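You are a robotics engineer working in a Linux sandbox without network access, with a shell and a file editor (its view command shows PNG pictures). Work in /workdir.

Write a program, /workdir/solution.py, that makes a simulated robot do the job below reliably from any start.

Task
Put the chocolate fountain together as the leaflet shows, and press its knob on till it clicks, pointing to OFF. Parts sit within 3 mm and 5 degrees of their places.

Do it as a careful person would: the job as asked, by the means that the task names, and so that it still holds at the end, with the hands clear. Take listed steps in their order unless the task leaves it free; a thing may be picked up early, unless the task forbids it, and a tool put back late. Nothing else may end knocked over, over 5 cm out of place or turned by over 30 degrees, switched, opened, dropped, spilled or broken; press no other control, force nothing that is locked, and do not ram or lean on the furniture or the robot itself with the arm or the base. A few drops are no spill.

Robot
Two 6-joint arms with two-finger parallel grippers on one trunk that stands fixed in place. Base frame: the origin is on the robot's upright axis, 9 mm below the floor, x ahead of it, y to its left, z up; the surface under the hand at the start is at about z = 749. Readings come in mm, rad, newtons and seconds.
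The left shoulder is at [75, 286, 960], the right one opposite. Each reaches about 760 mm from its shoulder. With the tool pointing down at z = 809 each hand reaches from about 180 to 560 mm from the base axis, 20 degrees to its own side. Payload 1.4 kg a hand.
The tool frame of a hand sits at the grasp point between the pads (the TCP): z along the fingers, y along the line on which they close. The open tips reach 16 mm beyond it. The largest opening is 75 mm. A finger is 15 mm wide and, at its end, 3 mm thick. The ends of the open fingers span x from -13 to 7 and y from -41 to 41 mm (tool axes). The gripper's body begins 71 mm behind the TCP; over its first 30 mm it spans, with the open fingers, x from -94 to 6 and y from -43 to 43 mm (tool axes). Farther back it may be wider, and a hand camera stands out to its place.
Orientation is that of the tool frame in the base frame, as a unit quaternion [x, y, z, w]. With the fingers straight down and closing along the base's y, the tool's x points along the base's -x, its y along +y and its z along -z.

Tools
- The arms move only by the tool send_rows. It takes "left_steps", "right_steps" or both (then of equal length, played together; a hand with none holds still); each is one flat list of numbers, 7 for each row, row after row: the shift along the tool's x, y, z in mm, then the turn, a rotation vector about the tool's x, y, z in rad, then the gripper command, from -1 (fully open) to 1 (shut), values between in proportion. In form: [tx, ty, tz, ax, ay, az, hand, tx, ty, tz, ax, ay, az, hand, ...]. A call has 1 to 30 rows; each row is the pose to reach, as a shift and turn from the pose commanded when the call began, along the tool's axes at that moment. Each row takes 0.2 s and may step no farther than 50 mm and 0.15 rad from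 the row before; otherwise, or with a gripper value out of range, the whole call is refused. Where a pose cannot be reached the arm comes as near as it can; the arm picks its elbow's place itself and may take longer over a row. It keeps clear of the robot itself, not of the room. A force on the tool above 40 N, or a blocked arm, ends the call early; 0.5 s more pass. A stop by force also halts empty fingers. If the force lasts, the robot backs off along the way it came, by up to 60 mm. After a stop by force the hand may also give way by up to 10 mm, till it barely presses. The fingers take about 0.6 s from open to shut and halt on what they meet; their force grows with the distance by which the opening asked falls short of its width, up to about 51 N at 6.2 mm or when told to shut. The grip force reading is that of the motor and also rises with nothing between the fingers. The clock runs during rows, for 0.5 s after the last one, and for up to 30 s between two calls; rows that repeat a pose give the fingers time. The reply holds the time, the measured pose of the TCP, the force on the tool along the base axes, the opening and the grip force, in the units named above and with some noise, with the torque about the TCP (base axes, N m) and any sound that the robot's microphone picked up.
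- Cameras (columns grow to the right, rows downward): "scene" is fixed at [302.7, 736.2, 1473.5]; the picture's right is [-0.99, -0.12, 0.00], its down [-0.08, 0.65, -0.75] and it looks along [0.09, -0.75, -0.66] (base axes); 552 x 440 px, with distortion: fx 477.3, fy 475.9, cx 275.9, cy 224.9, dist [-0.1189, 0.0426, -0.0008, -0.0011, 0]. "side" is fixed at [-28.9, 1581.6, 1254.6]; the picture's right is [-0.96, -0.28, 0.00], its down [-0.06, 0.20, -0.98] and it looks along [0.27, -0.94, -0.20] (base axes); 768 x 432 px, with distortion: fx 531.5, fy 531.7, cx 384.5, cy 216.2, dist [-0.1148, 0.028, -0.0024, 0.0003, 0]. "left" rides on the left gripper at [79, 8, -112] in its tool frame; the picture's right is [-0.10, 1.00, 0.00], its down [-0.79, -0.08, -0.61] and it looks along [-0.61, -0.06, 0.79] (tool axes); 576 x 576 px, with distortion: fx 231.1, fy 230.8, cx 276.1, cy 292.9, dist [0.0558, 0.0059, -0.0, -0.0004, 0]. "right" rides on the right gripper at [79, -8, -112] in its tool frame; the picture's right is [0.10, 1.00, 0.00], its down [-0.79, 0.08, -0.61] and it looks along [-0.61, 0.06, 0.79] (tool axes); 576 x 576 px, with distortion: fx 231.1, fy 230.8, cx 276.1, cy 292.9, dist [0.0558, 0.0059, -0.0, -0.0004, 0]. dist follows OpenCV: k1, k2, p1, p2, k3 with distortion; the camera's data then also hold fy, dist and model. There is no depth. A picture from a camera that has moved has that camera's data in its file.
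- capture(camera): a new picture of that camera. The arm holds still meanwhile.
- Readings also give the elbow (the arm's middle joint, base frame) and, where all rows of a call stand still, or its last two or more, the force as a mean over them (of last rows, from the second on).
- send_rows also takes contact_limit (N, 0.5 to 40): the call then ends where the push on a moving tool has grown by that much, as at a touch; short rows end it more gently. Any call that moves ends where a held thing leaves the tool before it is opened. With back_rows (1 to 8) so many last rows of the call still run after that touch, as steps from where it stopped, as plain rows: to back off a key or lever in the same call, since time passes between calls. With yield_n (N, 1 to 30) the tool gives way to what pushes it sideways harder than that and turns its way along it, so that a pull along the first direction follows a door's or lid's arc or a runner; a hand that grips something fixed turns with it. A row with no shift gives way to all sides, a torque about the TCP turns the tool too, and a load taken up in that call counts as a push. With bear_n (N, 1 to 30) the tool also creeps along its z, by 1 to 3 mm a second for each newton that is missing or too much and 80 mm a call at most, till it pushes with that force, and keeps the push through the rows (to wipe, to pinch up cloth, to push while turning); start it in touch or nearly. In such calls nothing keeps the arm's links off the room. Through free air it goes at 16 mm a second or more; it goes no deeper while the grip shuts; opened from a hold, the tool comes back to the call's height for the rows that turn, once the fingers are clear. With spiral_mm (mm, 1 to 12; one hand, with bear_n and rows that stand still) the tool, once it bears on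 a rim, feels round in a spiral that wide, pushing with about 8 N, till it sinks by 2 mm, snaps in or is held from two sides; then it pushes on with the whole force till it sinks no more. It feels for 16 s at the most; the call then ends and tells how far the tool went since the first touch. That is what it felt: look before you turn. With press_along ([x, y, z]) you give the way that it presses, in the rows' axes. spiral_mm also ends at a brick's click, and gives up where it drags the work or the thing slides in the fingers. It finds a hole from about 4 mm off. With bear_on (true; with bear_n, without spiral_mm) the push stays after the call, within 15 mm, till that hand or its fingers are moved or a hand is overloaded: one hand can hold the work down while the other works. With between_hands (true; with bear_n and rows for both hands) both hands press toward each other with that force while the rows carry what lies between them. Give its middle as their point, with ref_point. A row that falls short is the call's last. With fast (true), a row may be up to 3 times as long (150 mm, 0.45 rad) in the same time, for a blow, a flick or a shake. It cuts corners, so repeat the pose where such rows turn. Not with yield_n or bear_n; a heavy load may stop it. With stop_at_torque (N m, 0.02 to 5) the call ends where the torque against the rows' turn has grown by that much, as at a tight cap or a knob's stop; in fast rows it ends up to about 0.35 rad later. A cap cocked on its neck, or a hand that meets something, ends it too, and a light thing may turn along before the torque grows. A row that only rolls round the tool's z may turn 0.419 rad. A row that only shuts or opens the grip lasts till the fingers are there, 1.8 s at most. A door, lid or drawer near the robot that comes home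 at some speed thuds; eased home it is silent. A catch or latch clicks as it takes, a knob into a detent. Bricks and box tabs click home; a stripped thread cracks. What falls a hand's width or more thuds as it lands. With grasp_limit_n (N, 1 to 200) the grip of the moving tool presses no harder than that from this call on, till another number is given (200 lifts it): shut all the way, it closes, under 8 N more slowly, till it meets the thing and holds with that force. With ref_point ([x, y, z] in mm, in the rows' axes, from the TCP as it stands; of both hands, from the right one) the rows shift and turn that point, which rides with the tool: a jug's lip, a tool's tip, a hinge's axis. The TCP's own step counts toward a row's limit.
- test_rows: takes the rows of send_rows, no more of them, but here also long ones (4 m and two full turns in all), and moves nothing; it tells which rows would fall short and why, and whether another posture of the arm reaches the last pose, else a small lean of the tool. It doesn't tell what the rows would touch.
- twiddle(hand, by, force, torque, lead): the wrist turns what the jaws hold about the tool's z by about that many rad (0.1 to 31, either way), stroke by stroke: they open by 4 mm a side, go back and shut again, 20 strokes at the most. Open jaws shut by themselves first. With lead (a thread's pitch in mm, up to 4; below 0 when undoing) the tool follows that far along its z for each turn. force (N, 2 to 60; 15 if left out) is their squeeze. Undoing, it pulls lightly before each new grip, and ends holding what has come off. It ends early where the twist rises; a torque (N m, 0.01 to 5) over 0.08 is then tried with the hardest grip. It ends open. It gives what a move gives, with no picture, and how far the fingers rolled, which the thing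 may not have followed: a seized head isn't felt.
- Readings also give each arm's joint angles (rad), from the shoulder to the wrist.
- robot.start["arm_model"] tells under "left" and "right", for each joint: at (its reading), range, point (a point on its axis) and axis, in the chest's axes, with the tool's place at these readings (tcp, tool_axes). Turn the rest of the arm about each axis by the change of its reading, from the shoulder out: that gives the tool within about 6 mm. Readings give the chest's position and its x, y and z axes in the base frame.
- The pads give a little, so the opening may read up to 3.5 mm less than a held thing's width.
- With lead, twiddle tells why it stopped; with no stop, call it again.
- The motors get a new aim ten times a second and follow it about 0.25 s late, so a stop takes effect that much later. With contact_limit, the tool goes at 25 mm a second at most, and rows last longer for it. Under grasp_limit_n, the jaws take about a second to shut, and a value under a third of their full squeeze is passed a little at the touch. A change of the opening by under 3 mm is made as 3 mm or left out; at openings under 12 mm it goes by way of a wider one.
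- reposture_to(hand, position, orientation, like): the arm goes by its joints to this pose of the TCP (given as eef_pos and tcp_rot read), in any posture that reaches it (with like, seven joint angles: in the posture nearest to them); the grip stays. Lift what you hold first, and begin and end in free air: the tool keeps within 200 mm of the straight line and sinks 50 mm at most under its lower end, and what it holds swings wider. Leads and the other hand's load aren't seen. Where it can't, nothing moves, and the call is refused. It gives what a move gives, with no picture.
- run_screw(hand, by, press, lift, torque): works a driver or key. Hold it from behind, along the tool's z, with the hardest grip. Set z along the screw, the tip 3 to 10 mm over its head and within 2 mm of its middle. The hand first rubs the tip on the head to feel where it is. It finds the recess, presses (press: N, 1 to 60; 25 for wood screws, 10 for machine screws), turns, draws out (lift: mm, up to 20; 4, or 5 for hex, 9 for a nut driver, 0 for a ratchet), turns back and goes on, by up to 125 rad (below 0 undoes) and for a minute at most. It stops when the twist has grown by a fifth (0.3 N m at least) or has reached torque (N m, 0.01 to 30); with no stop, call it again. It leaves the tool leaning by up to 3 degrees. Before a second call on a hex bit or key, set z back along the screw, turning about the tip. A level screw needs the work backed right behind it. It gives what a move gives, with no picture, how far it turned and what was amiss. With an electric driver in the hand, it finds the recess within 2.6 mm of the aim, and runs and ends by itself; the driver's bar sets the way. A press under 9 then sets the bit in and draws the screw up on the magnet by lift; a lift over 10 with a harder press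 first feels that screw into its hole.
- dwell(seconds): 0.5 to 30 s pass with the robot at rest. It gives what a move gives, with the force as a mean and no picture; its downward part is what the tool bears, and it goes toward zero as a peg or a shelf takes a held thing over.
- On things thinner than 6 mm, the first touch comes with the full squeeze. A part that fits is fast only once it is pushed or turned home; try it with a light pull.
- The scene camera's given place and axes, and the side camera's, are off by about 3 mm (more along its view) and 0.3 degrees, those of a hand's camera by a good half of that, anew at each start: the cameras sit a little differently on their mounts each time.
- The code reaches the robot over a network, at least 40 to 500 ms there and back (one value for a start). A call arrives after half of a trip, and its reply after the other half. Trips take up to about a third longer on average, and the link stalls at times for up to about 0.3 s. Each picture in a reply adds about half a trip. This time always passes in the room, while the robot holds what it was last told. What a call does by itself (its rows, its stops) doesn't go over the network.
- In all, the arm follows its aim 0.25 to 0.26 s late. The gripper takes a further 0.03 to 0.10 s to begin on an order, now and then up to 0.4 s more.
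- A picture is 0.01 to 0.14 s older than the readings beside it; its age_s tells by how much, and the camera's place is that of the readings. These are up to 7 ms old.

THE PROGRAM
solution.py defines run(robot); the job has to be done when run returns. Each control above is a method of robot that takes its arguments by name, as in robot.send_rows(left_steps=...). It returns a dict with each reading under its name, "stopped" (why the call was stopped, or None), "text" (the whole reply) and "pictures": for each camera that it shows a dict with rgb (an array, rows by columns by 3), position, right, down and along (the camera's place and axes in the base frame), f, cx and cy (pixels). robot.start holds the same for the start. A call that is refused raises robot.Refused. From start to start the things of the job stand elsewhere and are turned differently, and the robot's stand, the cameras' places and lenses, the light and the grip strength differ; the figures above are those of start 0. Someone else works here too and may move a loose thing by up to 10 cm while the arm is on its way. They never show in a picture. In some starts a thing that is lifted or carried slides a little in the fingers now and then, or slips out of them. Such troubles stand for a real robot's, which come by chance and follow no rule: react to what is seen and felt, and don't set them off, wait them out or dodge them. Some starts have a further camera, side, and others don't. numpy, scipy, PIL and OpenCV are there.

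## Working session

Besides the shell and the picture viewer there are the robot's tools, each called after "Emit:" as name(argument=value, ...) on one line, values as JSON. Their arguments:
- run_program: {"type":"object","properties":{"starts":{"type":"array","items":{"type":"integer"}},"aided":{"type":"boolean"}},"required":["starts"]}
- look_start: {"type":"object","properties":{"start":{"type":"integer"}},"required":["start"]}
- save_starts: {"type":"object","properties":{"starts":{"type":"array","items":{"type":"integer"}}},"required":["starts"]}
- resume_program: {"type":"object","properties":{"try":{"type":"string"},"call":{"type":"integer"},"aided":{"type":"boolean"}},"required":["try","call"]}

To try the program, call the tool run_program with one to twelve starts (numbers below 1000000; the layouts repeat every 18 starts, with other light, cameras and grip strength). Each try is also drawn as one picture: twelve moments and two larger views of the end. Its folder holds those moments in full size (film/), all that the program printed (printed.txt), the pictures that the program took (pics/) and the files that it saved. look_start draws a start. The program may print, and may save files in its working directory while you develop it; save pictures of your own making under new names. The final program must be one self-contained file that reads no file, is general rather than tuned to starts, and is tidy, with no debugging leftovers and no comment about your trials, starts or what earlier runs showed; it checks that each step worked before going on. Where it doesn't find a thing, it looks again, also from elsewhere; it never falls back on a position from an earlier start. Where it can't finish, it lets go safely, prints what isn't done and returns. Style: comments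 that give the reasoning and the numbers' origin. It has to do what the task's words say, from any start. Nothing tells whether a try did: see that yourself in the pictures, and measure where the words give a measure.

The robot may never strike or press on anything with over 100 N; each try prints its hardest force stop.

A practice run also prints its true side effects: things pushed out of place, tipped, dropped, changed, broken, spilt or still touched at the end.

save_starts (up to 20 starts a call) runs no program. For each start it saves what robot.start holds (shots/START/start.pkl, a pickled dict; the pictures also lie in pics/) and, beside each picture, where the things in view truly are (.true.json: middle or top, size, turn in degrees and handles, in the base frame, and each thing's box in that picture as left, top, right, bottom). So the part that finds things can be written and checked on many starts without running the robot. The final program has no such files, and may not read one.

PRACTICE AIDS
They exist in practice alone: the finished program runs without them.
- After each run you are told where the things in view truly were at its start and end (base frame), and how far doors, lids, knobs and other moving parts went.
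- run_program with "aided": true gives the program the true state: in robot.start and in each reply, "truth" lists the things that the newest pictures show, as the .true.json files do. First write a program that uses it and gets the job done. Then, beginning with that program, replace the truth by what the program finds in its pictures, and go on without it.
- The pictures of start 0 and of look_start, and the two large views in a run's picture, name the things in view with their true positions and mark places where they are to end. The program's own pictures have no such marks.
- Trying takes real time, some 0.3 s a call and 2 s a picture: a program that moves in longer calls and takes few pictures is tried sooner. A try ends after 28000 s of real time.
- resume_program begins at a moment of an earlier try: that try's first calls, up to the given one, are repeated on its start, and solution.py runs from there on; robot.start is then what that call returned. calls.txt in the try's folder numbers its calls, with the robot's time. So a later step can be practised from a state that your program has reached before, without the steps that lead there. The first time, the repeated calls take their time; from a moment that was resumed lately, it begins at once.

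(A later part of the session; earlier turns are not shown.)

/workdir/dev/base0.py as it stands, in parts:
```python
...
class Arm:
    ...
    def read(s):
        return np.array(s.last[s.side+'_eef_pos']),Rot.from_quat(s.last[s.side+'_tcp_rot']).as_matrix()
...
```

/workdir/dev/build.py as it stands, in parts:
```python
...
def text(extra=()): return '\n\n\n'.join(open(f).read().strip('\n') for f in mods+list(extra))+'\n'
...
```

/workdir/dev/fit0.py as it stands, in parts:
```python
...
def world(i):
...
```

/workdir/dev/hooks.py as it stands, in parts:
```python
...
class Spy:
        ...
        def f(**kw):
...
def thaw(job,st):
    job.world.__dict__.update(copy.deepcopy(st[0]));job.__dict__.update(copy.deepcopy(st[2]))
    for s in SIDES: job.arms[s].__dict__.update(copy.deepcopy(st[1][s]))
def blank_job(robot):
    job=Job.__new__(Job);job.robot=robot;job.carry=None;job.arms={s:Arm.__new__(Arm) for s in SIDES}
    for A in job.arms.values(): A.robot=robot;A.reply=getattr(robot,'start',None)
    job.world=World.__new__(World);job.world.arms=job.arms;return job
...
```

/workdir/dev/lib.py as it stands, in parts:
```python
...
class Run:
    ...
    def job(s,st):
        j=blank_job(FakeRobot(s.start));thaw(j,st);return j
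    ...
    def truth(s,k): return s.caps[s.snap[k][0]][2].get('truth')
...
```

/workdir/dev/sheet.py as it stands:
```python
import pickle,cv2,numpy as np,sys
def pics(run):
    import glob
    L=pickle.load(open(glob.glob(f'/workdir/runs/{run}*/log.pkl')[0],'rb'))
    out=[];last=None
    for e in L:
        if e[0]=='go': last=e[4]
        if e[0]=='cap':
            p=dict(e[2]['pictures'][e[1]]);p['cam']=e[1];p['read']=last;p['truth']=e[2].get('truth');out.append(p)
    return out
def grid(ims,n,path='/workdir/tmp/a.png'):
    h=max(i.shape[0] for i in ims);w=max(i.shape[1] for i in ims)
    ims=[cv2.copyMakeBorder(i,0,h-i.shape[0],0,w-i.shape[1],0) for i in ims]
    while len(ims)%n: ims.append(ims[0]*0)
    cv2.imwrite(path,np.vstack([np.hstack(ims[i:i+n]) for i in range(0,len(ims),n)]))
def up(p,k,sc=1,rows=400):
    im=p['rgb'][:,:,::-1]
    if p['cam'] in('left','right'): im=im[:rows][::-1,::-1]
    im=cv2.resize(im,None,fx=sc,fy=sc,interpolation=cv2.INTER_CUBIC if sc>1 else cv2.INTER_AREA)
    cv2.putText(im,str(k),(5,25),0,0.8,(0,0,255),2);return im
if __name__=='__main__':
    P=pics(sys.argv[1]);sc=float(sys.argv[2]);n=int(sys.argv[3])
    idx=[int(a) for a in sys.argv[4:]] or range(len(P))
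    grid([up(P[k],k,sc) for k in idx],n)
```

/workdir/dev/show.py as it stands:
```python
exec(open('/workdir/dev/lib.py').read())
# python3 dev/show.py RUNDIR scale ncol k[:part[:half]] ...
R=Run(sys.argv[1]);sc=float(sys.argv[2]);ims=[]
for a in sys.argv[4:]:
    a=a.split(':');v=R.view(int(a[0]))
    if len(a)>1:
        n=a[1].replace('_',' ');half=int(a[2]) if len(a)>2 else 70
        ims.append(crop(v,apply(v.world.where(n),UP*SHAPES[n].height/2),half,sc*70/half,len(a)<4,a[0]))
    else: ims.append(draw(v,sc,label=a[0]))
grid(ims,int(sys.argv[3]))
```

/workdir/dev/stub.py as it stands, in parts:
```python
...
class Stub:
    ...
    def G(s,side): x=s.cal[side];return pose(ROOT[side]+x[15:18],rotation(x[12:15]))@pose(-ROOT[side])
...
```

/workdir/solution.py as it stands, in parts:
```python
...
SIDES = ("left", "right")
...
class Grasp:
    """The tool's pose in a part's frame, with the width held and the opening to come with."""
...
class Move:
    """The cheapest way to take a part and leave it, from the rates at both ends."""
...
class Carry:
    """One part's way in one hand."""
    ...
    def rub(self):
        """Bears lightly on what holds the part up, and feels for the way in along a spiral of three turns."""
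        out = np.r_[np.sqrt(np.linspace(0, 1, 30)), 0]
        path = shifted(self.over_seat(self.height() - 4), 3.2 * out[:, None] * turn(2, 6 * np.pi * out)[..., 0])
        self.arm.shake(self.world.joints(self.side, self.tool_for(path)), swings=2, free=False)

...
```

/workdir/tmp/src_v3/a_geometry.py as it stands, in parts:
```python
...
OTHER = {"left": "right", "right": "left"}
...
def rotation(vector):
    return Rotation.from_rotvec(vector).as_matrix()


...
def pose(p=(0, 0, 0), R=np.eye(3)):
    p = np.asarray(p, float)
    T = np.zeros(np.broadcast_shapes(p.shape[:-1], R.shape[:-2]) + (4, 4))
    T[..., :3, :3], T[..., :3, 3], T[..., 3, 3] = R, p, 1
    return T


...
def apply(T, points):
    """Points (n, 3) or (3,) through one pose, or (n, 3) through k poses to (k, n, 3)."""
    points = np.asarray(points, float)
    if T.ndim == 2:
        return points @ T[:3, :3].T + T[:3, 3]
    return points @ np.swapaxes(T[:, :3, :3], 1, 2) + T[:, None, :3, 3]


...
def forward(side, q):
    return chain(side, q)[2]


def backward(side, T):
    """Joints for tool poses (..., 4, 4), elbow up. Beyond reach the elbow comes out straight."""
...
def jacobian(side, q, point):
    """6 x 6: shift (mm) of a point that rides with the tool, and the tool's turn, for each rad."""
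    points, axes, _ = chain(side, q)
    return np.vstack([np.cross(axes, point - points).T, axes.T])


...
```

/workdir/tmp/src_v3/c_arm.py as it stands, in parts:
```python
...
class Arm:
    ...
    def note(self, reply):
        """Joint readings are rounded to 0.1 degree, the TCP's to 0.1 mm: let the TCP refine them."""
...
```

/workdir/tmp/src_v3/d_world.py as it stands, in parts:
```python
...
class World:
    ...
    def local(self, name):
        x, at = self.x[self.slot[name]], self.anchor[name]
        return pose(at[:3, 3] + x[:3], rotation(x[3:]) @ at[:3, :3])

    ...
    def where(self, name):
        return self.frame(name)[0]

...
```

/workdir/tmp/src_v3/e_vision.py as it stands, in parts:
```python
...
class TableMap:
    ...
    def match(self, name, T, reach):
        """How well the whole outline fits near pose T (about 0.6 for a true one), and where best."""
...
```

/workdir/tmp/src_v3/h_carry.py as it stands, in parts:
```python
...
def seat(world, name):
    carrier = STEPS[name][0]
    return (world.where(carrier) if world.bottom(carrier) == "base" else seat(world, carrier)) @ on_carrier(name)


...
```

```bash
cd /workdir && cat > tmp/c1.py <<'E'
exec(open('/workdir/dev/lib.py').read())
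for name,n0,n1 in(('025_start38',366,393),('025_start52',400,425)):
    R=Run(name);n=max(k for k in R.state if k<=n0);st=R.state[n];j=R.job(st);side=j.world.parent['knob'];A=j.arms[side];w=j.world
    print(name,n,st[3],st[4][:2])
    for e in R.log:
        if e[0]=='go' and n0<=e[3]<=n1:
            A.note(e[4]);p=apply(forward(side,A.q),w.local('knob')[:3,3]);J=jacobian(side,A.q,p)[:3];C=J@np.diag(1e-3/A.STIFFNESS)@J.T
            print(e[3],len(list(e[2].values())[0])//7,(w.where('knob')-seat(w,'knob'))[:3,3],(1000*A.q).round(1))
    print(C,'\n',J*A.LAG,'\n shake',J@A.SHAKE)
E
python3 tmp/c1.py
```

```text
025_start38 358 fit ('knob', 'left')
366 16 [ 3.1  1.3 18.2] [ -438.   1217.1   609.   1318.2   151.6 -1722.5]
369 22 [-3.5 -2.1  5.3] [ -414.1  1209.2   710.5  1238.2   255.4 -1694.3]
370 20 [-2.1 -2.9  7. ] [ -415.4  1205.    711.   1234.1   252.4 -1696.5]
371 18 [-0.3 -3.7 12.3] [ -416.4  1205.7   687.8  1250.9   249.9 -1697.9]
372 18 [-1.4 -2.5  7.8] [ -415.7  1202.2   712.1  1234.2   247.9 -1703.2]
373 10 [-1.8 -2.9  5.8] [ -416.8  1200.1   723.8  1223.3   247.9 -1704. ]
376 20 [-0.6 -2.4  6.1] [ -408.6  1196.    738.2  1206.3   267.  -1686. ]
377 18 [ 0.1 -2.8  7.6] [ -409.8  1185.2   752.6  1194.4   264.1 -1688.6]
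378 18 [-0.9 -2.2  5.9] [ -410.1  1185.3   758.6  1193.7   262.3 -1696.4]
379 18 [ 0.4 -3.4  7.9] [ -411.3  1185.5   750.   1195.7   261.8 -1695.9]
380 18 [ 4.6 -5.2  1.8] [ -410.9  1188.1   770.7  1152.3   263.8 -1698. ]
381 30 [ 5.  -3.9  3. ] [ -406.   1207.2   730.1  1183.4   270.4 -1680.4]
382 30 [ 6.1 -3.8  1.9] [ -404.7  1223.    703.2  1198.7   271.5 -1683.5]
383 4 [ 2.3 -3.5  1.8] [ -406.4  1196.2   757.6  1171.8   273.5 -1684.1]
384 14 [ 4.  -3.8  1.6] [ -405.4  1192.6   766.4  1157.7   274.8 -1683.6]
385 20 [ 1.9 -2.3  9.8] [ -406.2  1192.4   731.   1208.    268.  -1683.7]
388 18 [-1.  -0.6  7.5] [ -405.1  1189.3   746.8  1208.5   268.6 -1692.7]
389 18 [-1.4 -0.9  6.6] [ -405.1  1188.1   753.6  1203.    271.5 -1694.9]
390 18 [-0.7 -1.   7.4] [ -404.7  1187.2   752.   1202.4   271.1 -1693. ]
391 18 [ 0.3 -0.9  9.5] [ -403.5  1187.6   743.6  1208.2   272.3 -1691. ]
392 20 [ 4.1 -4.   1.7] [ -404.4  1191.5   769.8  1155.2   278.  -1688.4]
393 30 [ 3.5 -2.   1.9] [ -398.6  1209.9   735.1  1187.4   286.4 -1681.8]
[[ 7.9 -0.   1.4]
 [-0.   6.1 -2.4]
 [ 1.4 -2.4  4.9]] 
 [[  1.5  -3.7  -4.1  -4.3  -0.9  -0.5]
 [  2.2   1.6   1.7   1.8  -2.    0.1]
 [ -0.  -11.1  -4.1  -0.1   1.2   0. ]] 
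 shake [-1.1  5.8 -8.4]
025_start52 393 fit ('knob', 'right')
400 10 [-1.3  1.6 13. ] [ 264.1 1246.   640.5 1210.5 -413.5 1646.1]
403 18 [ 2.3  4.1 18. ] [ 262.2 1216.1  690.  1163.2 -430.3 1662.9]
404 20 [-0.3  3.2 13. ] [ 262.  1212.   717.3 1146.6 -429.8 1656.5]
405 10 [ 2.3  2.6 14.5] [ 259.4 1219.2  697.6 1154.2 -430.3 1655.4]
408 20 [ 2.6  4.  14.7] [ 261.1 1203.7  729.7 1125.9 -433.  1658.3]
409 20 [1.5 2.7 9.5] [ 254.5 1242.9  679.  1157.2 -449.1 1622.3]
410 18 [ 0.9  2.8 12.1] [ 255.  1225.1  704.4 1146.5 -449.6 1635.6]
411 18 [-1.8  3.3  7.7] [ 257.5 1221.9  727.2 1132.4 -448.  1634.8]
412 16 [0.8 3.4 4.4] [ 256.2 1211.   764.2 1089.7 -449.4 1648.8]
413 30 [ 7.7  3.3 10.9] [ 252.6 1245.4  670.3 1138.5 -449.3 1624.1]
414 30 [ 7.3  2.1 12.2] [ 250.4 1243.4  669.2 1143.9 -450.1 1615.9]
415 4 [ 6.2  3.1 10.1] [ 251.  1244.7  677.6 1138.5 -456.4 1625.1]
416 18 [5.7 3.  5. ] [ 249.8 1249.4  690.8 1121.9 -460.7 1618.4]
417 22 [ 0.4  0.1 10.2] [ 248.6 1246.1  672.2 1171.  -454.6 1612.3]
420 18 [-0.5  0.7  6.6] [ 248.7 1244.7  691.5 1155.6 -459.6 1621.6]
421 20 [ 3.6  2.1 12.6] [ 248.5 1251.5  656.  1170.7 -462.8 1621.3]
422 18 [ 0.9  1.5 10. ] [ 248.6 1251.2  666.7 1170.7 -463.3 1617.4]
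423 18 [0.9 1.6 1. ] [ 247.9 1255.4  696.  1133.7 -466.2 1614.5]
424 30 [7.4 3.9 5.3] [ 248.  1258.5  676.4 1125.4 -470.8 1628.5]
425 30 [5.2 4.7 5.3] [ 248.3 1269.1  658.3 1143.8 -478.  1616.2]
[[ 6.9 -0.7  1.7]
 [-0.7  5.4  2.4]
 [ 1.7  2.4  5.9]] 
 [[ -1.3  -3.7  -3.9  -4.1   0.6   0.5]
 [  2.5  -0.9  -1.   -1.   -1.8   0.1]
 [  0.  -11.5  -4.3  -0.3  -1.6   0. ]] 
 shake [-6.2  3.2 -5.9]
```

```bash
cd /workdir && cat dev/ed.py
cat > dev/resume.py <<'E'
# python3 dev/resume.py extra.py RUN:CALL [RUN:CALL ...] -> solution.py that thaws the state whose clock matches
import sys,pickle,base64,zlib
sys.path.insert(0,'/workdir/dev');from build import text
S={}
for a in sys.argv[2:]:
    r,n=a.split(':');n=int(n);st=pickle.load(open(f'/workdir/runs/{r}/state.pkl','rb'))[n]
    log=pickle.load(open(f'/workdir/runs/{r}/log.pkl','rb'));e=[e for e in log if e[0]=='go' and e[3]<=n][-1][4]
    S[a]=(st,{k:v for k,v in e.items() if k!='pictures'},n)
open('/workdir/tmp/_st.py','w').write(f'''import base64,zlib
_S=pickle.loads(zlib.decompress(base64.b64decode({base64.b64encode(zlib.compress(pickle.dumps(S)))!r})))
def resumed(robot):
    now=robot.dwell(seconds=0.5)
    key=min(_S,key=lambda k:sum(np.abs(np.array(_S[k][1][s+'_eef_pos'])-now[s+'_eef_pos']).sum() for s in SIDES));st,e,n=_S[key];print('resumed',key)
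    robot.n=n+1;job=blank_job(robot);thaw(job,st);robot.job=job
    for A in job.arms.values(): A.note(now)
    if len(st[4])==4:
        name,side,mv,a=st[4];m=Move.__new__(Move);m.__dict__.update(mv);m.grasp=Grasp.__new__(Grasp);m.grasp.__dict__.update(mv['grasp']);job.carry=Carry(job,name,m)
    return job
''')
t=text(['/workdir/dev/hooks.py','/workdir/dev/stub.py','/workdir/dev/trace.py','/workdir/tmp/_st.py',sys.argv[1]]);compile(t,'s','exec');open('/workdir/solution.py','w').write(t);print(len(t))
E
dev/lg 025_start41 292 350 200
```

```text
def sub(f,a,b,n=1):
    f=f if '/' in f else '/workdir/src/'+{'a':'a_geometry','b':'b_parts','c':'c_arm','d':'d_world','e':'e_vision','f':'f_plan','g':'g_job','h':'h_carry','i':'i_run'}[f]+'.py'
    t=open(f).read();assert t.count(a)>=1,(f,a);open(f,'w').write(t.replace(a,b) if n==0 else t.replace(a,b,n))
 292 869s look#92 left meti:77/63 shtu:88/68
 294 878s ASSEMBLE small tier cpu 138
 294 878s TAKE small tier left p50 y-22 w46 c2 cpu 139
 295 gap 75 -> 74.9
 297 886s look#93 left base:68/78 basin:27/22 smti:92/146
 299 889s look#94 left base:72/71 smti:82/169
 300 896s ease left [1.2 0.9 1.7] trim [0 -2 -1 1 -1 0] F [2.2 -0.6 0.5]
 301 900s ease left [-0.5 0 -1 ] trim [0 -1 0 -0 -1 -2] F [-1.5 0 0.3]
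 302 gap 0 -> 44.8
 [call 303 send_rows ['stopped in row 7 (left hand): the held thing left the tool; the commanded pose is now the measured one'] stopped in row 7 (left hand): the held thing left the tool; the commande
 !! Trouble the left arm was stopped: stopped in row 7 (left hand): the held thing left the tool; the commanded pose is now the measured one
 304 906s GIVE_UP small tier left p50 y-22 w46 c2 cpu 140
 306 gap 75 -> 74.9
 306 908s LOSE small tier left p50 y-22 w46 c2 cpu 140
 307 914s FIND_AGAIN small tier cpu 140
 308 914s look#95 scene base:85/56 peg:96/25 basin:90/125 lati:91/35 meti:67/54 shtu:86/49 crown:63/50 knob:81/39
 310 919s look#96 left base:52/69 basin:89/76 lati:51/49 meti:44/29
 find smti:0.79@583,88
 312 922s look#97 left base:45/71 basin:86/64 lati:45/25
 find smti:0.81@583,88
 313 928s TAKE small tier right p50 y45 w46 c2 cpu 142
 314 gap 75 -> 74.9
 316 937s look#98 right smti:83/141
 318 940s look#99 right smti:81/164
 320 948s ease right [-3.6 1.8 4.6] trim [5 -7 7 -6 3 -6] F [-3.2 -2.1 1.2]
 321 953s ease right [-0.6 2.6 9.1] trim [0 -14 14 -9 5 -9] F [5.3 3.4 0.4]
 322 958s ease right [-4.6 3.3 -0.7] trim [5 -17 18 -8 7 -9] F [-2.4 -1.8 -0.9]
 323 963s ease right [0.9 3.6 5.7] trim [7 -18 11 -5 6 -9] F [2.5 1.8 0.5]
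 324 gap 0 -> 44.1
 326 968s look#100 right smti:74/170
 326 968s FIT small tier right p50 y45 w46 c2 cpu 143
 [call 328 send_rows ['heard: thud, thud, thud', 'stopped in row 17 (right hand): the held thing left the tool; the commanded pose is now the measured one'] stopped in row 17 (right hand): the held th
 !! Trouble the right arm was stopped: stopped in row 17 (right hand): the held thing left the tool; the commanded pose is now the measured one
 329 979s GIVE_UP small tier right p50 y45 w46 c2 cpu 143
 331 gap 75 -> 74.9
 333 984s look#101 right meti:79/44 shtu:80/40 smti:14/103 
 336 993s look#102 left basin:100/22 meti:79/65 shtu:93/41 smti:14/108 
 339 1002s look#103 right basin:100/27 meti:73/77 shtu:76/42 smti:13/110 
 339 1002s LOSE small tier right p50 y45 w46 c2 cpu 145
 340 1007s FIND_AGAIN small tier cpu 145
 341 1007s look#104 scene base:89/56 peg:96/25 basin:90/125 lati:89/35 meti:67/54 shtu:88/49 crown:63/50 knob:80/39 
 343 1012s look#105 right base:38/38 peg:95/24 basin:90/128 lati:80/56 meti:58/96 shtu:66/92 crown:85/59 knob:72/43 
 find smti:0.16@287,-153
 345 1016s look#106 right peg:84/22 basin:78/148 lati:59/98 meti:71/77 shtu:35/40 
 find smti:0.20@209,-145
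 347 1022s look#107 right base:64/40 basin:60/41 crown:63/96 knob:69/51 
 find smti:0.23@182,-109
 350 1031s look#108 right base:49/30 peg:88/24 basin:81/72 lati:43/48 
 find smti:0.20@192,-96
```

```bash
cd /workdir && python3 dev/show.py 025_start41 3 3 94:"small tier":90 99:"small tier":90 100:"small tier":90 && cat > tmp/c2.py <<'E'
exec(open('/workdir/dev/lib.py').read())
R=Run('025_start41');j=R.job(R.state[313]);A=j.arms['right'];w=j.world
for e in R.log:
    if e[0]=='go' and 314<=e[3]<=329:
        A.note(e[4]);print(e[3],e[1],A.q.round(2).tolist(),w.where('right')[:3,3],A.gap,e[4]['right_finger_force'],e[4]['clock'])
print(w.where('base')[:3,3],w.where('small tier')[:3,3])
for k in(99,100,101): print([(t['name'],t['centre'],t['tilt']) for t in R.truth(k) if 'small' in t['name']])
E
python3 tmp/c2.py; for r in runs/02*; do grep -H "held thing left" $r/printed.txt | grep call | cut -c1-130; done
```

```text
314 send_rows [0.03, -0.71, 1.38, 1.11, 0.02, 0.0] [ 228.9 -298.7 1294.6] 74.9 0.0 930.0
315 send_rows [0.77, 0.99, 1.22, 0.14, 0.45, 0.4] [531.3  84.2 814.3] 74.9 0.0 937.0
317 send_rows [0.73, 1.14, 1.0, 0.19, 0.43, 0.37] [565.2  88.3 797.7] 74.9 0.0 940.0
319 send_rows [0.72, 1.23, 0.89, 0.22, 0.42, 0.36] [576.2  89.8 778.9] 74.9 0.1 947.3
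320 send_rows [0.72, 1.23, 0.89, 0.22, 0.42, 0.37] [576.1  89.5 778.7] 74.9 0.1 948.4
321 send_rows [0.72, 1.25, 0.84, 0.26, 0.45, 0.4] [579.   90.3 783.2] 74.9 0.0 953.1
322 send_rows [0.72, 1.25, 0.87, 0.23, 0.42, 0.38] [575.1  90.9 773.4] 74.9 0.1 958.3
323 send_rows [0.72, 1.25, 0.85, 0.24, 0.41, 0.37] [580.5  91.3 779.8] 74.9 0.1 963.0
324 send_rows [0.72, 1.25, 0.85, 0.24, 0.41, 0.37] [580.6  91.2 779.8] 44.1 55.2 964.8
325 send_rows [0.72, 1.18, 0.79, 0.38, 0.41, 0.37] [578.   90.4 825.7] 44.1 55.6 967.6
327 send_rows [0.5, 0.05, 1.55, 0.63, 0.06, 0.03] [ 447.5  -92.6 1095.2] 44.1 55.2 973.7
328 send_rows [0.5, 0.03, 1.61, 0.57, 0.06, 0.03] [ 447.8  -93.4 1088.5] 0.0 42.6 978.4
329 reposture_to [0.5, 0.03, 1.61, 0.57, 0.06, 0.03] [ 447.6  -93.  1088.6] 0.0 42.5 979.3
[456.5 -92.6 739.9] [583.3  88.6 739.9]
[('small fountain tier', [586.0, 87.0, 751.0], 0)]
[('small fountain tier', [583.0, 88.0, 796.0], 1)]
[]
runs/021_start28/printed.txt:   [call 212 send_rows ['stopped in row 10 (right hand): the held thing left the tool; the commanded 
runs/021_start28/printed.txt:   [call 401 send_rows ['heard: thud', 'stopped in row 8 (right hand): the held thing left the tool; 
runs/023_start23/printed.txt:   [call 57 send_rows ['stopped in row 10 (left hand): the held thing left the tool; the commanded po
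runs/023_start23/printed.txt:   [call 168 send_rows ['stopped in row 6 (right hand): the held thing left the tool; the commanded p
runs/025_start41/printed.txt:   [call 303 send_rows ['stopped in row 7 (left hand): the held thing left the tool; the commanded po
runs/025_start41/printed.txt:   [call 328 send_rows ['heard: thud, thud, thud', 'stopped in row 17 (right hand): the held thing le
runs/025_start43/printed.txt:   [call 253 send_rows ['stopped in row 6 (left hand): the held thing left the tool; the commanded po
runs/025_start43/printed.txt:   [call 345 send_rows ['stopped in row 8 (left hand): the held thing left the tool; the commanded po
runs/025_start43/printed.txt:   [call 393 send_rows ['stopped in row 9 (left hand): the held thing left the tool; the commanded po
```

View /workdir/tmp/a.png

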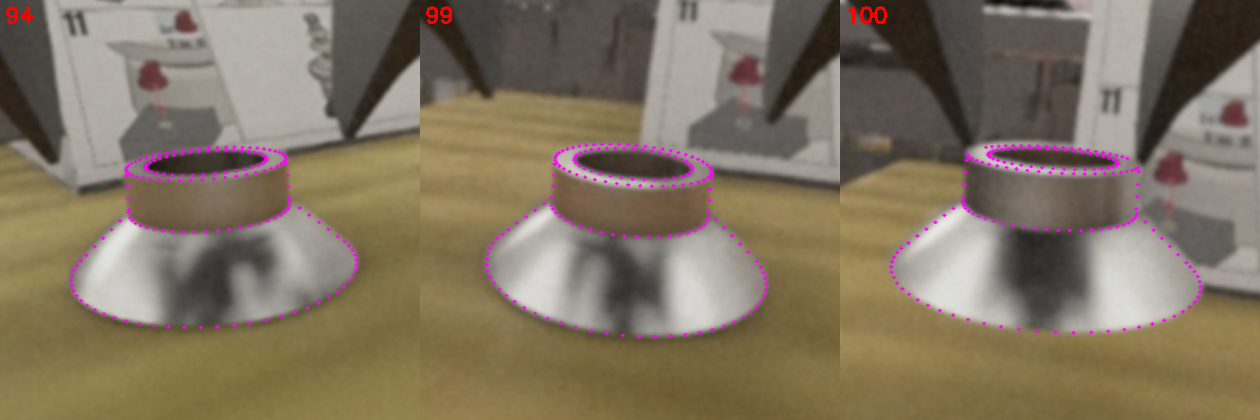

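```bash
cd /workdir && cat > tmp/c3.py <<'E'
exec(open('/workdir/dev/lib.py').read())
import re
D=[]
for d in sorted(glob.glob('/workdir/runs/025*')):
    R=Run(os.path.basename(d));j=R.job(R.state[min(R.state)]);G={e[3]:e for e in R.log if e[0]=='go'}
    aim={s:forward(s,j.arms[s].aim) for s in SIDES};AIM={};Q={};ROWS={}
    for n,e in G.items():
        if e[1]=='send_rows':
            s=list(e[2])[0].split('_')[0];r=np.array(e[2][s+'_steps']).reshape(-1,7);TT=aim[s]@pose(r[:,:3],rotation(r[:,3:6]));aim[s]=TT[-1];ROWS[n]=len(r)
        elif e[1]=='reposture_to': s=e[2]['hand'];aim[s]=pose(e[2]['position'],Rotation.from_quat(e[2]['orientation']).as_matrix())
        else: continue
        j.arms[s].note(e[4]);AIM[n]=backward(s,aim[s]);Q[n]=j.arms[s].q.copy()
    for l in open(d+'/printed.txt'):
        m=re.match(r' *(\d+) +\d+s +ease (\w+) \[(.*?)\] (rel \[(.*?)\])?.*trim \[(.*?)\]',l)
        if m:
            n=int(m[1]);f=lambda t:np.array(t.split(),float)
            D.append(dict(run=d[-2:],n=n,side=m[2],e=f(m[3]),rel=f(m[5]) if m[5] else None,trim=f(m[6]),q=Q[n],aim=AIM[n],rows=ROWS[n],dt=G[n][4]['clock']-G[max(k for k in G if k<n)][4]['clock']))
pickle.dump(D,open('/workdir/tmp/eases.pkl','wb'))
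F=[x for x in D if x['rel'] is None]
for lo,hi in((0,.9),(.9,1.1),(1.1,1.3),(1.3,1.5),(1.5,1.8),(1.8,2.1),(2.1,3)):
    X=[x for x in F if lo<x['q'][2]<=hi]
    if X: E=np.array([x['e'] for x in X]);U=1000*np.array([x['q']-x['aim'] for x in X]);print(lo,hi,len(X),'rms',np.sqrt((E**2).mean(0)),'q-aim mean',U.mean(0),'sd',U.std(0))
for x in F:
    if np.linalg.norm(x['e'])>4: print(x['run'],x['n'],x['side'],x['e'],x['q'].round(1),1000*(x['q']-x['aim']),x['rows'],round(x['dt'],1))
E
python3 tmp/c3.py
```

```text
0 0.9 26 rms [15.1  2.7  4.3] q-aim mean [ 3.8 -6.4  1.2 -1.4 -2.2 -0.4] sd [14.2 10.8 15.7 16.4 11.1  5.9]
0.9 1.1 22 rms [1.2 1.2 3.9] q-aim mean [-0.3 -2.6 -0.   2.3 -0.7  0.3] sd [1.5 6.3 5.  3.3 2.1 1.8]
1.1 1.3 26 rms [3.4 3.  2.9] q-aim mean [ 0.6  2.8  7.1  8.7 -0.8  0.8] sd [ 2.2 17.1 14.7 34.9  3.1  4.6]
1.3 1.5 67 rms [2.4 3.2 1.8] q-aim mean [ 2.  -0.7  0.9 11.  -3.1  0. ] sd [ 5.6 17.7 14.1 27.1  5.9  2.4]
1.5 1.8 67 rms [4.9 3.6 3.3] q-aim mean [-1.7  6.4  3.9 21.7  1.2 -0.8] sd [ 6.6 23.4 22.3 36.8  7.6  5.3]
1.8 2.1 41 rms [1.  1.3 1.5] q-aim mean [ 0.7  2.1  2.4  1.3 -0.2  0.1] sd [3.7 5.  3.6 5.4 2.1 1.5]
2.1 3 82 rms [1.  0.9 1.1] q-aim mean [-0.7  2.9  2.   1.1 -0.6 -0.1] sd [1.8 2.8 2.6 4.5 2.1 2.1]
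38 65 right [ -0.8   0.7 -10.6] [ 0.1  0.9  1.3 -0.  -0.1 -0.1] [ 2.  14.7 11.5 -7.9  3.6  1.9] 24 5.6
38 622 left [1.8 4.  1.9] [-0.   1.   1.5  1.   0.3 -0.9] [ 7.3 -2.3 -7.2 10.8 -9.5  2. ] 28 7.0
38 623 left [2.3 3.6 1.9] [ 0.   0.9  1.5  1.   0.3 -0.9] [  5.1  -5.2 -10.9  11.4 -13.8   7.4] 20 4.8
38 624 left [2.2 3.  1.8] [ 0.   1.   1.5  1.   0.3 -0.9] [11.  -9.9 -5.   5.7 -5.9 -1.6] 20 4.8
38 728 left [1.5 3.4 2.2] [-0.   1.   1.5  1.   0.3 -0.9] [ 7.  -6.  -1.1  5.9 -6.4  1.3] 28 7.0
38 729 left [2.  3.1 2.2] [ 0.   0.9  1.5  1.   0.3 -0.9] [  4.1  -9.9  -4.1   7.  -12.1   5. ] 20 4.8
38 730 left [2.1 3.2 2. ] [ 0.   1.   1.5  1.   0.3 -0.9] [ 11.2 -11.   -4.4   8.2  -4.9  -2.5] 20 4.7
38 812 left [1.9 4.3 2.4] [-0.   1.   1.5  1.   0.3 -0.9] [  7.6  -6.   -3.9   8.6 -11.2   2. ] 28 6.8
38 813 left [2.8 3.4 2.5] [ 0.   0.9  1.5  1.   0.3 -1. ] [  5.1 -11.1  -5.8   6.5 -14.4   3.5] 20 4.8
38 814 left [2.7 3.  2.5] [ 0.   1.   1.5  1.   0.3 -0.9] [ 11.4 -13.4  -5.3   6.4  -5.1  -2.4] 20 4.8
38 815 left [2.5 2.6 2.3] [-0.   1.   1.5  1.   0.3 -0.9] [ 15.6 -12.4 -13.1  13.5  -3.9  -0.8] 20 4.7
38 896 left [0.7 4.2 2.4] [ 0.   0.9  1.5  0.9  0.3 -1. ] [ 8.6 -7.9  1.8  7.1 -7.9  3.4] 26 6.6
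38 897 left [0.8 3.6 2.4] [ 0.   0.9  1.5  0.9  0.3 -1. ] [ 12.4  -9.   -3.7  15.7 -11.5   5.5] 20 4.7
38 898 left [1.9 3.7 2.4] [ 0.   0.9  1.6  0.9  0.3 -1. ] [  6.6 -12.6  -6.3  16.7 -14.4   6.5] 20 4.8
38 899 left [2.1 3.4 2.4] [ 0.   0.9  1.5  0.9  0.4 -1. ] [ 13.5 -12.1  -8.8  21.5  -3.9  -0.1] 20 4.9
41 36 right [-21.1 -18.1   0.6] [0.5 0.6 1.5 0.6 0.1 0.3] [-13.5  54.8  67.1 195.7 -11.8 -10.4] 10 2.7
41 54 right [-2.5 -1.4 -3.3] [ 1.1  0.8  1.7  0.1 -0.   0. ] [ 2.7  7.8  7.  -0.6 -0.8 -1.1] 20 4.7
41 88 right [ 0.5 -0.5 -5.1] [-0.2  0.7  1.6 -0.2 -0.1 -0.1] [ 0.6 13.1 -0.8  2.8  3.1  2.1] 24 5.6
41 320 right [-3.6  1.8  4.6] [0.7 1.2 0.9 0.2 0.4 0.4] [  7.5 -22.7  29.3  -9.2   5.   -9.3] 2 1.1
41 321 right [-0.6  2.6  9.1] [0.7 1.2 0.8 0.3 0.5 0.4] [  4.2 -28.   19.3  -9.1   6.6 -11.9] 20 4.7
41 322 right [-4.6  3.3 -0.7] [0.7 1.2 0.9 0.2 0.4 0.4] [  9.1 -19.1  22.4  -5.5   7.7  -8.6] 22 5.2
41 323 right [0.9 3.6 5.7] [0.7 1.2 0.8 0.2 0.4 0.4] [  8.3 -20.9   7.8  -2.    4.7  -8.6] 20 4.7
43 41 right [2.7 3.  3. ] [ 0.5  0.1  2.6 -0.5 -0.1 -0. ] [  0.7  -1.1   0.8 -10.4  -3.4   0.4] 10 3.0
43 76 right [-0.  -2.3 -3.9] [ 1.1  1.1  1.   0.7 -0.1 -0.2] [-0.3  2.6 11.8 -4.3 -0.3  1.9] 18 4.5
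43 95 right [3.1 0.4 2.8] [ 1.2  1.2  0.9  0.4 -0.5 -0.4] [-3.9 -5.  -0.3  1.4  3.1  1.2] 30 7.8
43 100 right [-76.8 -11.3  -9.3] [ 1.1  1.5  0.4  0.7 -0.7 -0.6] [ 73.3 -28.8 -58.2 -76.3 -52.1  22.3] 20 5.0
43 135 right [ -0.5   0.7 -11.9] [ 0.4  1.1  0.8  0.1 -0.   0. ] [ 1.1 20.7  0.2  4.9 -0.2 -0.2] 24 5.7
43 303 right [ 7.   1.3 11. ] [ 0.4  0.8  1.7 -0.3  0.   0.1] [ -2.4 -10.5 -19.7  13.7   0.8  -2.5] 30 8.3
43 304 right [4.4 0.3 6.3] [ 0.4  0.8  1.7 -0.3 -0.   0.1] [ -1.7 -12.3 -16.8  13.    2.   -2.2] 24 5.7
43 469 right [15.9 -7.3 15.5] [ 0.3  0.8  1.7  0.4 -0.9 -1.2] [-22.6 -20.5 -37.1  39.    8.4 -15.3] 8 2.5
43 470 right [12.8 -4.8 10.9] [ 0.3  0.8  1.7  0.4 -0.9 -1.2] [-22.9 -18.8 -38.9  35.7  13.1 -15.1] 30 6.9
43 471 right [ 6.2 -2.8  5.4] [ 0.3  0.8  1.7  0.4 -0.9 -1.2] [-22.1 -19.4 -33.7  38.4  17.3 -15.6] 26 6.1
43 472 right [ 4.6 -5.9  2.1] [ 0.3  0.8  1.7  0.4 -0.9 -1.2] [-12.3 -15.9 -35.5  40.9  15.9 -14.1] 22 5.4
43 494 left [-0.1 -2.4  3.7] [-1.   1.3  0.8  1.1 -0.5  1.5] [-2.2 -6.3 -5.4  6.5 -6.3 -0.3] 18 4.6
45 37 left [-16.8  14.5  -0.8] [-0.5  0.8  1.2  0.7 -0.1 -0.1] [  7.7  71.   71.8 177.4   7.2  22.6] 10 2.8
45 91 right [ -0.4  -0.6 -12.9] [ 0.3  1.   1.   0.1 -0.1 -0.1] [-0.7 18.6  9.7 -6.1 -1.9  2.1] 24 5.5
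45 331 right [-1.  -1.5 -3.6] [ 0.3  1.2  0.9  0.9 -0.9 -1.4] [-0.2  6.4 -9.7 11.8  6.   2.1] 18 4.3
45 385 left [0.2 4.3 1.9] [ 0.2  0.6  2.1  0.4  0.4 -1.5] [12.3 -5.7  0.9  9.3 -2.3  3.2] 28 6.9
46 52 right [-2.6 -0.4 -3.3] [1.  1.2 0.9 0.5 0.  0.1] [ 1.7 -2.7 17.  -9.4 -1.8  1.4] 28 6.9
48 179 left [1.3 0.8 4. ] [-0.5  1.3  0.8  0.1  0.7  0.4] [ 1.4 -9.9  4.9  1.9 -2.6  1.2] 30 7.5
49 38 right [-22.8 -16.4   1.8] [0.3 0.6 1.7 0.6 0.1 0.2] [-21.8  50.3  65.7 187.6  -6.1 -11.2] 10 2.7
49 90 right [-0.4  0.1 -4.4] [-0.2  0.6  1.7 -0.2 -0.1 -0. ] [  0.    9.2  12.3 -10.5   1.5   2.3] 24 5.4
49 120 left [-0.8  1.4 -3.8] [-0.4  1.   1.3 -0.   1.   0.7] [-0.  -0.6  8.1 -0.2 -5.7  1.2] 18 4.4
49 325 right [1.9 2.7 6.1] [0.5 1.2 1.  0.1 0.2 0.2] [ 1.3 -5.4 -9.4  6.1 -2.6 -0.3] 30 7.1
52 36 right [-17.1 -20.9   0.5] [0.7 0.7 1.3 0.7 0.1 0.2] [-13.8  59.9  73.4 189.6 -21.9  -5. ] 12 3.0
52 157 left [-1.7 -2.5  7.3] [-1.2  1.2  1.  -0.  -0.1 -0.1] [ -2.8 -12.9   2.4   1.4   1.8   0.6] 28 7.0
52 299 left [-2.3  0.9 -3.2] [-0.   0.7  2.  -0.3  0.1  0. ] [ 0.7  1.7  7.1 -0.8 -2.3 -0.2] 18 4.2
52 387 right [1.2 4.3 3.1] [ 0.2  1.   1.3  1.1  0.3 -0.8] [ 7.6 -9.5 -0.3  4.4 -7.7  1.4] 30 7.1
52 388 right [2.2 3.2 3. ] [ 0.2  1.   1.4  1.1  0.3 -0.9] [  3.7 -17.    0.9  -1.  -10.    4.3] 20 4.6
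52 389 right [2.2 2.8 2.8] [ 0.2  1.   1.3  1.1  0.3 -0.8] [ 10.6 -10.6 -12.3  12.2   2.5   1. ] 20 4.6
52 456 right [0.9 0.4 4.8] [ 0.2  1.1  1.3  1.1  0.4 -0.8] [ 1.1 -8.3 -2.3 10.5  2.6  3.1] 10 2.6
52 469 right [1.5 4.1 3.7] [ 0.2  1.   1.3  1.1  0.3 -0.8] [ 7.5 -6.1 -7.5 11.7 -6.   2.2] 28 6.5
52 470 right [1.8 4.3 3.5] [ 0.2  1.   1.3  1.1  0.3 -0.8] [  4.9 -10.4 -13.7  15.9 -13.6   6.5] 20 4.6
52 471 right [1.7 3.8 3.4] [ 0.2  1.   1.3  1.1  0.3 -0.8] [ 11.3 -14.  -13.5  17.5  -4.8   1.8] 20 4.7
52 472 right [1.4 3.5 3.5] [ 0.2  1.   1.3  1.1  0.3 -0.8] [ 17.  -20.9 -10.7  16.2  -2.4   3.6] 20 4.6
```

```bash
cd /workdir && cat > tmp/c4.py <<'E'
exec(open('/workdir/dev/lib.py').read())
import re
D=pickle.load(open('/workdir/tmp/eases.pkl','rb'))
for run in('41','43','46'):
  R=Run('025_start'+run);G={e[3]:e for e in R.log if e[0]=='go'};out={}
  for both in(0,1):
    j=R.job(R.state[min(R.state)]);aim={s:forward(s,j.arms[s].aim) for s in SIDES};U={}
    for n,e in G.items():
        if e[1]=='send_rows':
            s=list(e[2])[0].split('_')[0];r=np.array(e[2][s+'_steps']).reshape(-1,7);TT=aim[s]@pose(r[:,:3],rotation(r[:,3:6]));aim[s]=TT[-1]
            if e[4]['stopped'] or 'out of reach' in e[4]['text']:
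                if both: aim[OTHER[s]]=forward(OTHER[s],j.arms[OTHER[s]].q);print(run,n,s,[l for l in e[4]['text'].split('\n') if 'row' in l][0][:250])
        elif e[1]=='reposture_to': s=e[2]['hand'];aim[s]=pose(e[2]['position'],Rotation.from_quat(e[2]['orientation']).as_matrix())
        for A in j.arms.values(): A.note(e[4])
        U[n]=1000*(j.arms[s].q-backward(s,aim[s]))
    out[both]=U
  stops=[n for n,e in G.items() if e[4]['stopped'] or 'out of reach' in e[4]['text']]
  for st in stops:
    for x in [x for x in D if x['run']==run and x['n']>st and x['side']=='right'][:2]: print('   ',x['n'],out[0][x['n']],out[1][x['n']])
E
python3 tmp/c4.py
```

```text
41 303 left stopped in row 7 (left hand): the held thing left the tool; the commanded pose is now the measured one
41 328 right stopped in row 17 (right hand): the held thing left the tool; the commanded pose is now the measured one
    320 [  7.5 -22.7  29.3  -9.2   5.   -9.3] [ 0.3 -0.9 15.9 -3.3 -2.9 -0.9]
    321 [  4.2 -28.   19.3  -9.1   6.6 -11.9] [-2.9 -5.7  4.8 -2.2 -1.5 -3.5]
43 253 left stopped in row 6 (left hand): the held thing left the tool; the commanded pose is now the measured one
43 345 left stopped in row 8 (left hand): the held thing left the tool; the commanded pose is now the measured one
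43 393 left stopped in row 9 (left hand): the held thing left the tool; the commanded pose is now the measured one
    303 [ -2.4 -10.5 -19.7  13.7   0.8  -2.5] [-0.8 -0.9 -1.5  3.1 -2.7 -0.8]
    304 [ -1.7 -12.3 -16.8  13.    2.   -2.2] [-0.2 -2.5  1.4  2.3 -1.6 -0.5]
    469 [-22.6 -20.5 -37.1  39.    8.4 -15.3] [-3.9 -0.1  1.1  4.1 -3.  -0.3]
    470 [-22.9 -18.8 -38.9  35.7  13.1 -15.1] [-3.8  1.7 -0.9  0.3  1.5  0.4]
    469 [-22.6 -20.5 -37.1  39.    8.4 -15.3] [-3.9 -0.1  1.1  4.1 -3.  -0.3]
    470 [-22.9 -18.8 -38.9  35.7  13.1 -15.1] [-3.8  1.7 -0.9  0.3  1.5  0.4]
46 162 left left hand out of reach, approached as far as the arm can: row 9 (row 9: the arm would meet the robot's body; short by 4.0 mm and 0.017 rad)
46 430 left left hand out of reach, approached as far as the arm can: row 8 (row 8: the arm would meet the other arm; short by 20.0 mm and 0.087 rad)
    174 [-0.4  3.1  2.4 -2.5  0.2  3.8] [-15.4  18.8  25.4 -19.   12.4 -13.1]
    181 [-0.5  6.3  6.5 -6.3 -1.3 -2. ] [ -9.   20.6  33.4 -24.    7.3 -12.7]
    434 [ 1.2  3.  -2.9  5.2 -3.3 -0.6] [  5.7   2.3 -11.7  14.   -0.6  -1.4]
    436 [ 0.5  5.6  1.4 -0.6 -2.5 -0.2] [ 5.   4.8 -7.4  8.1  0.2 -0.9]
```

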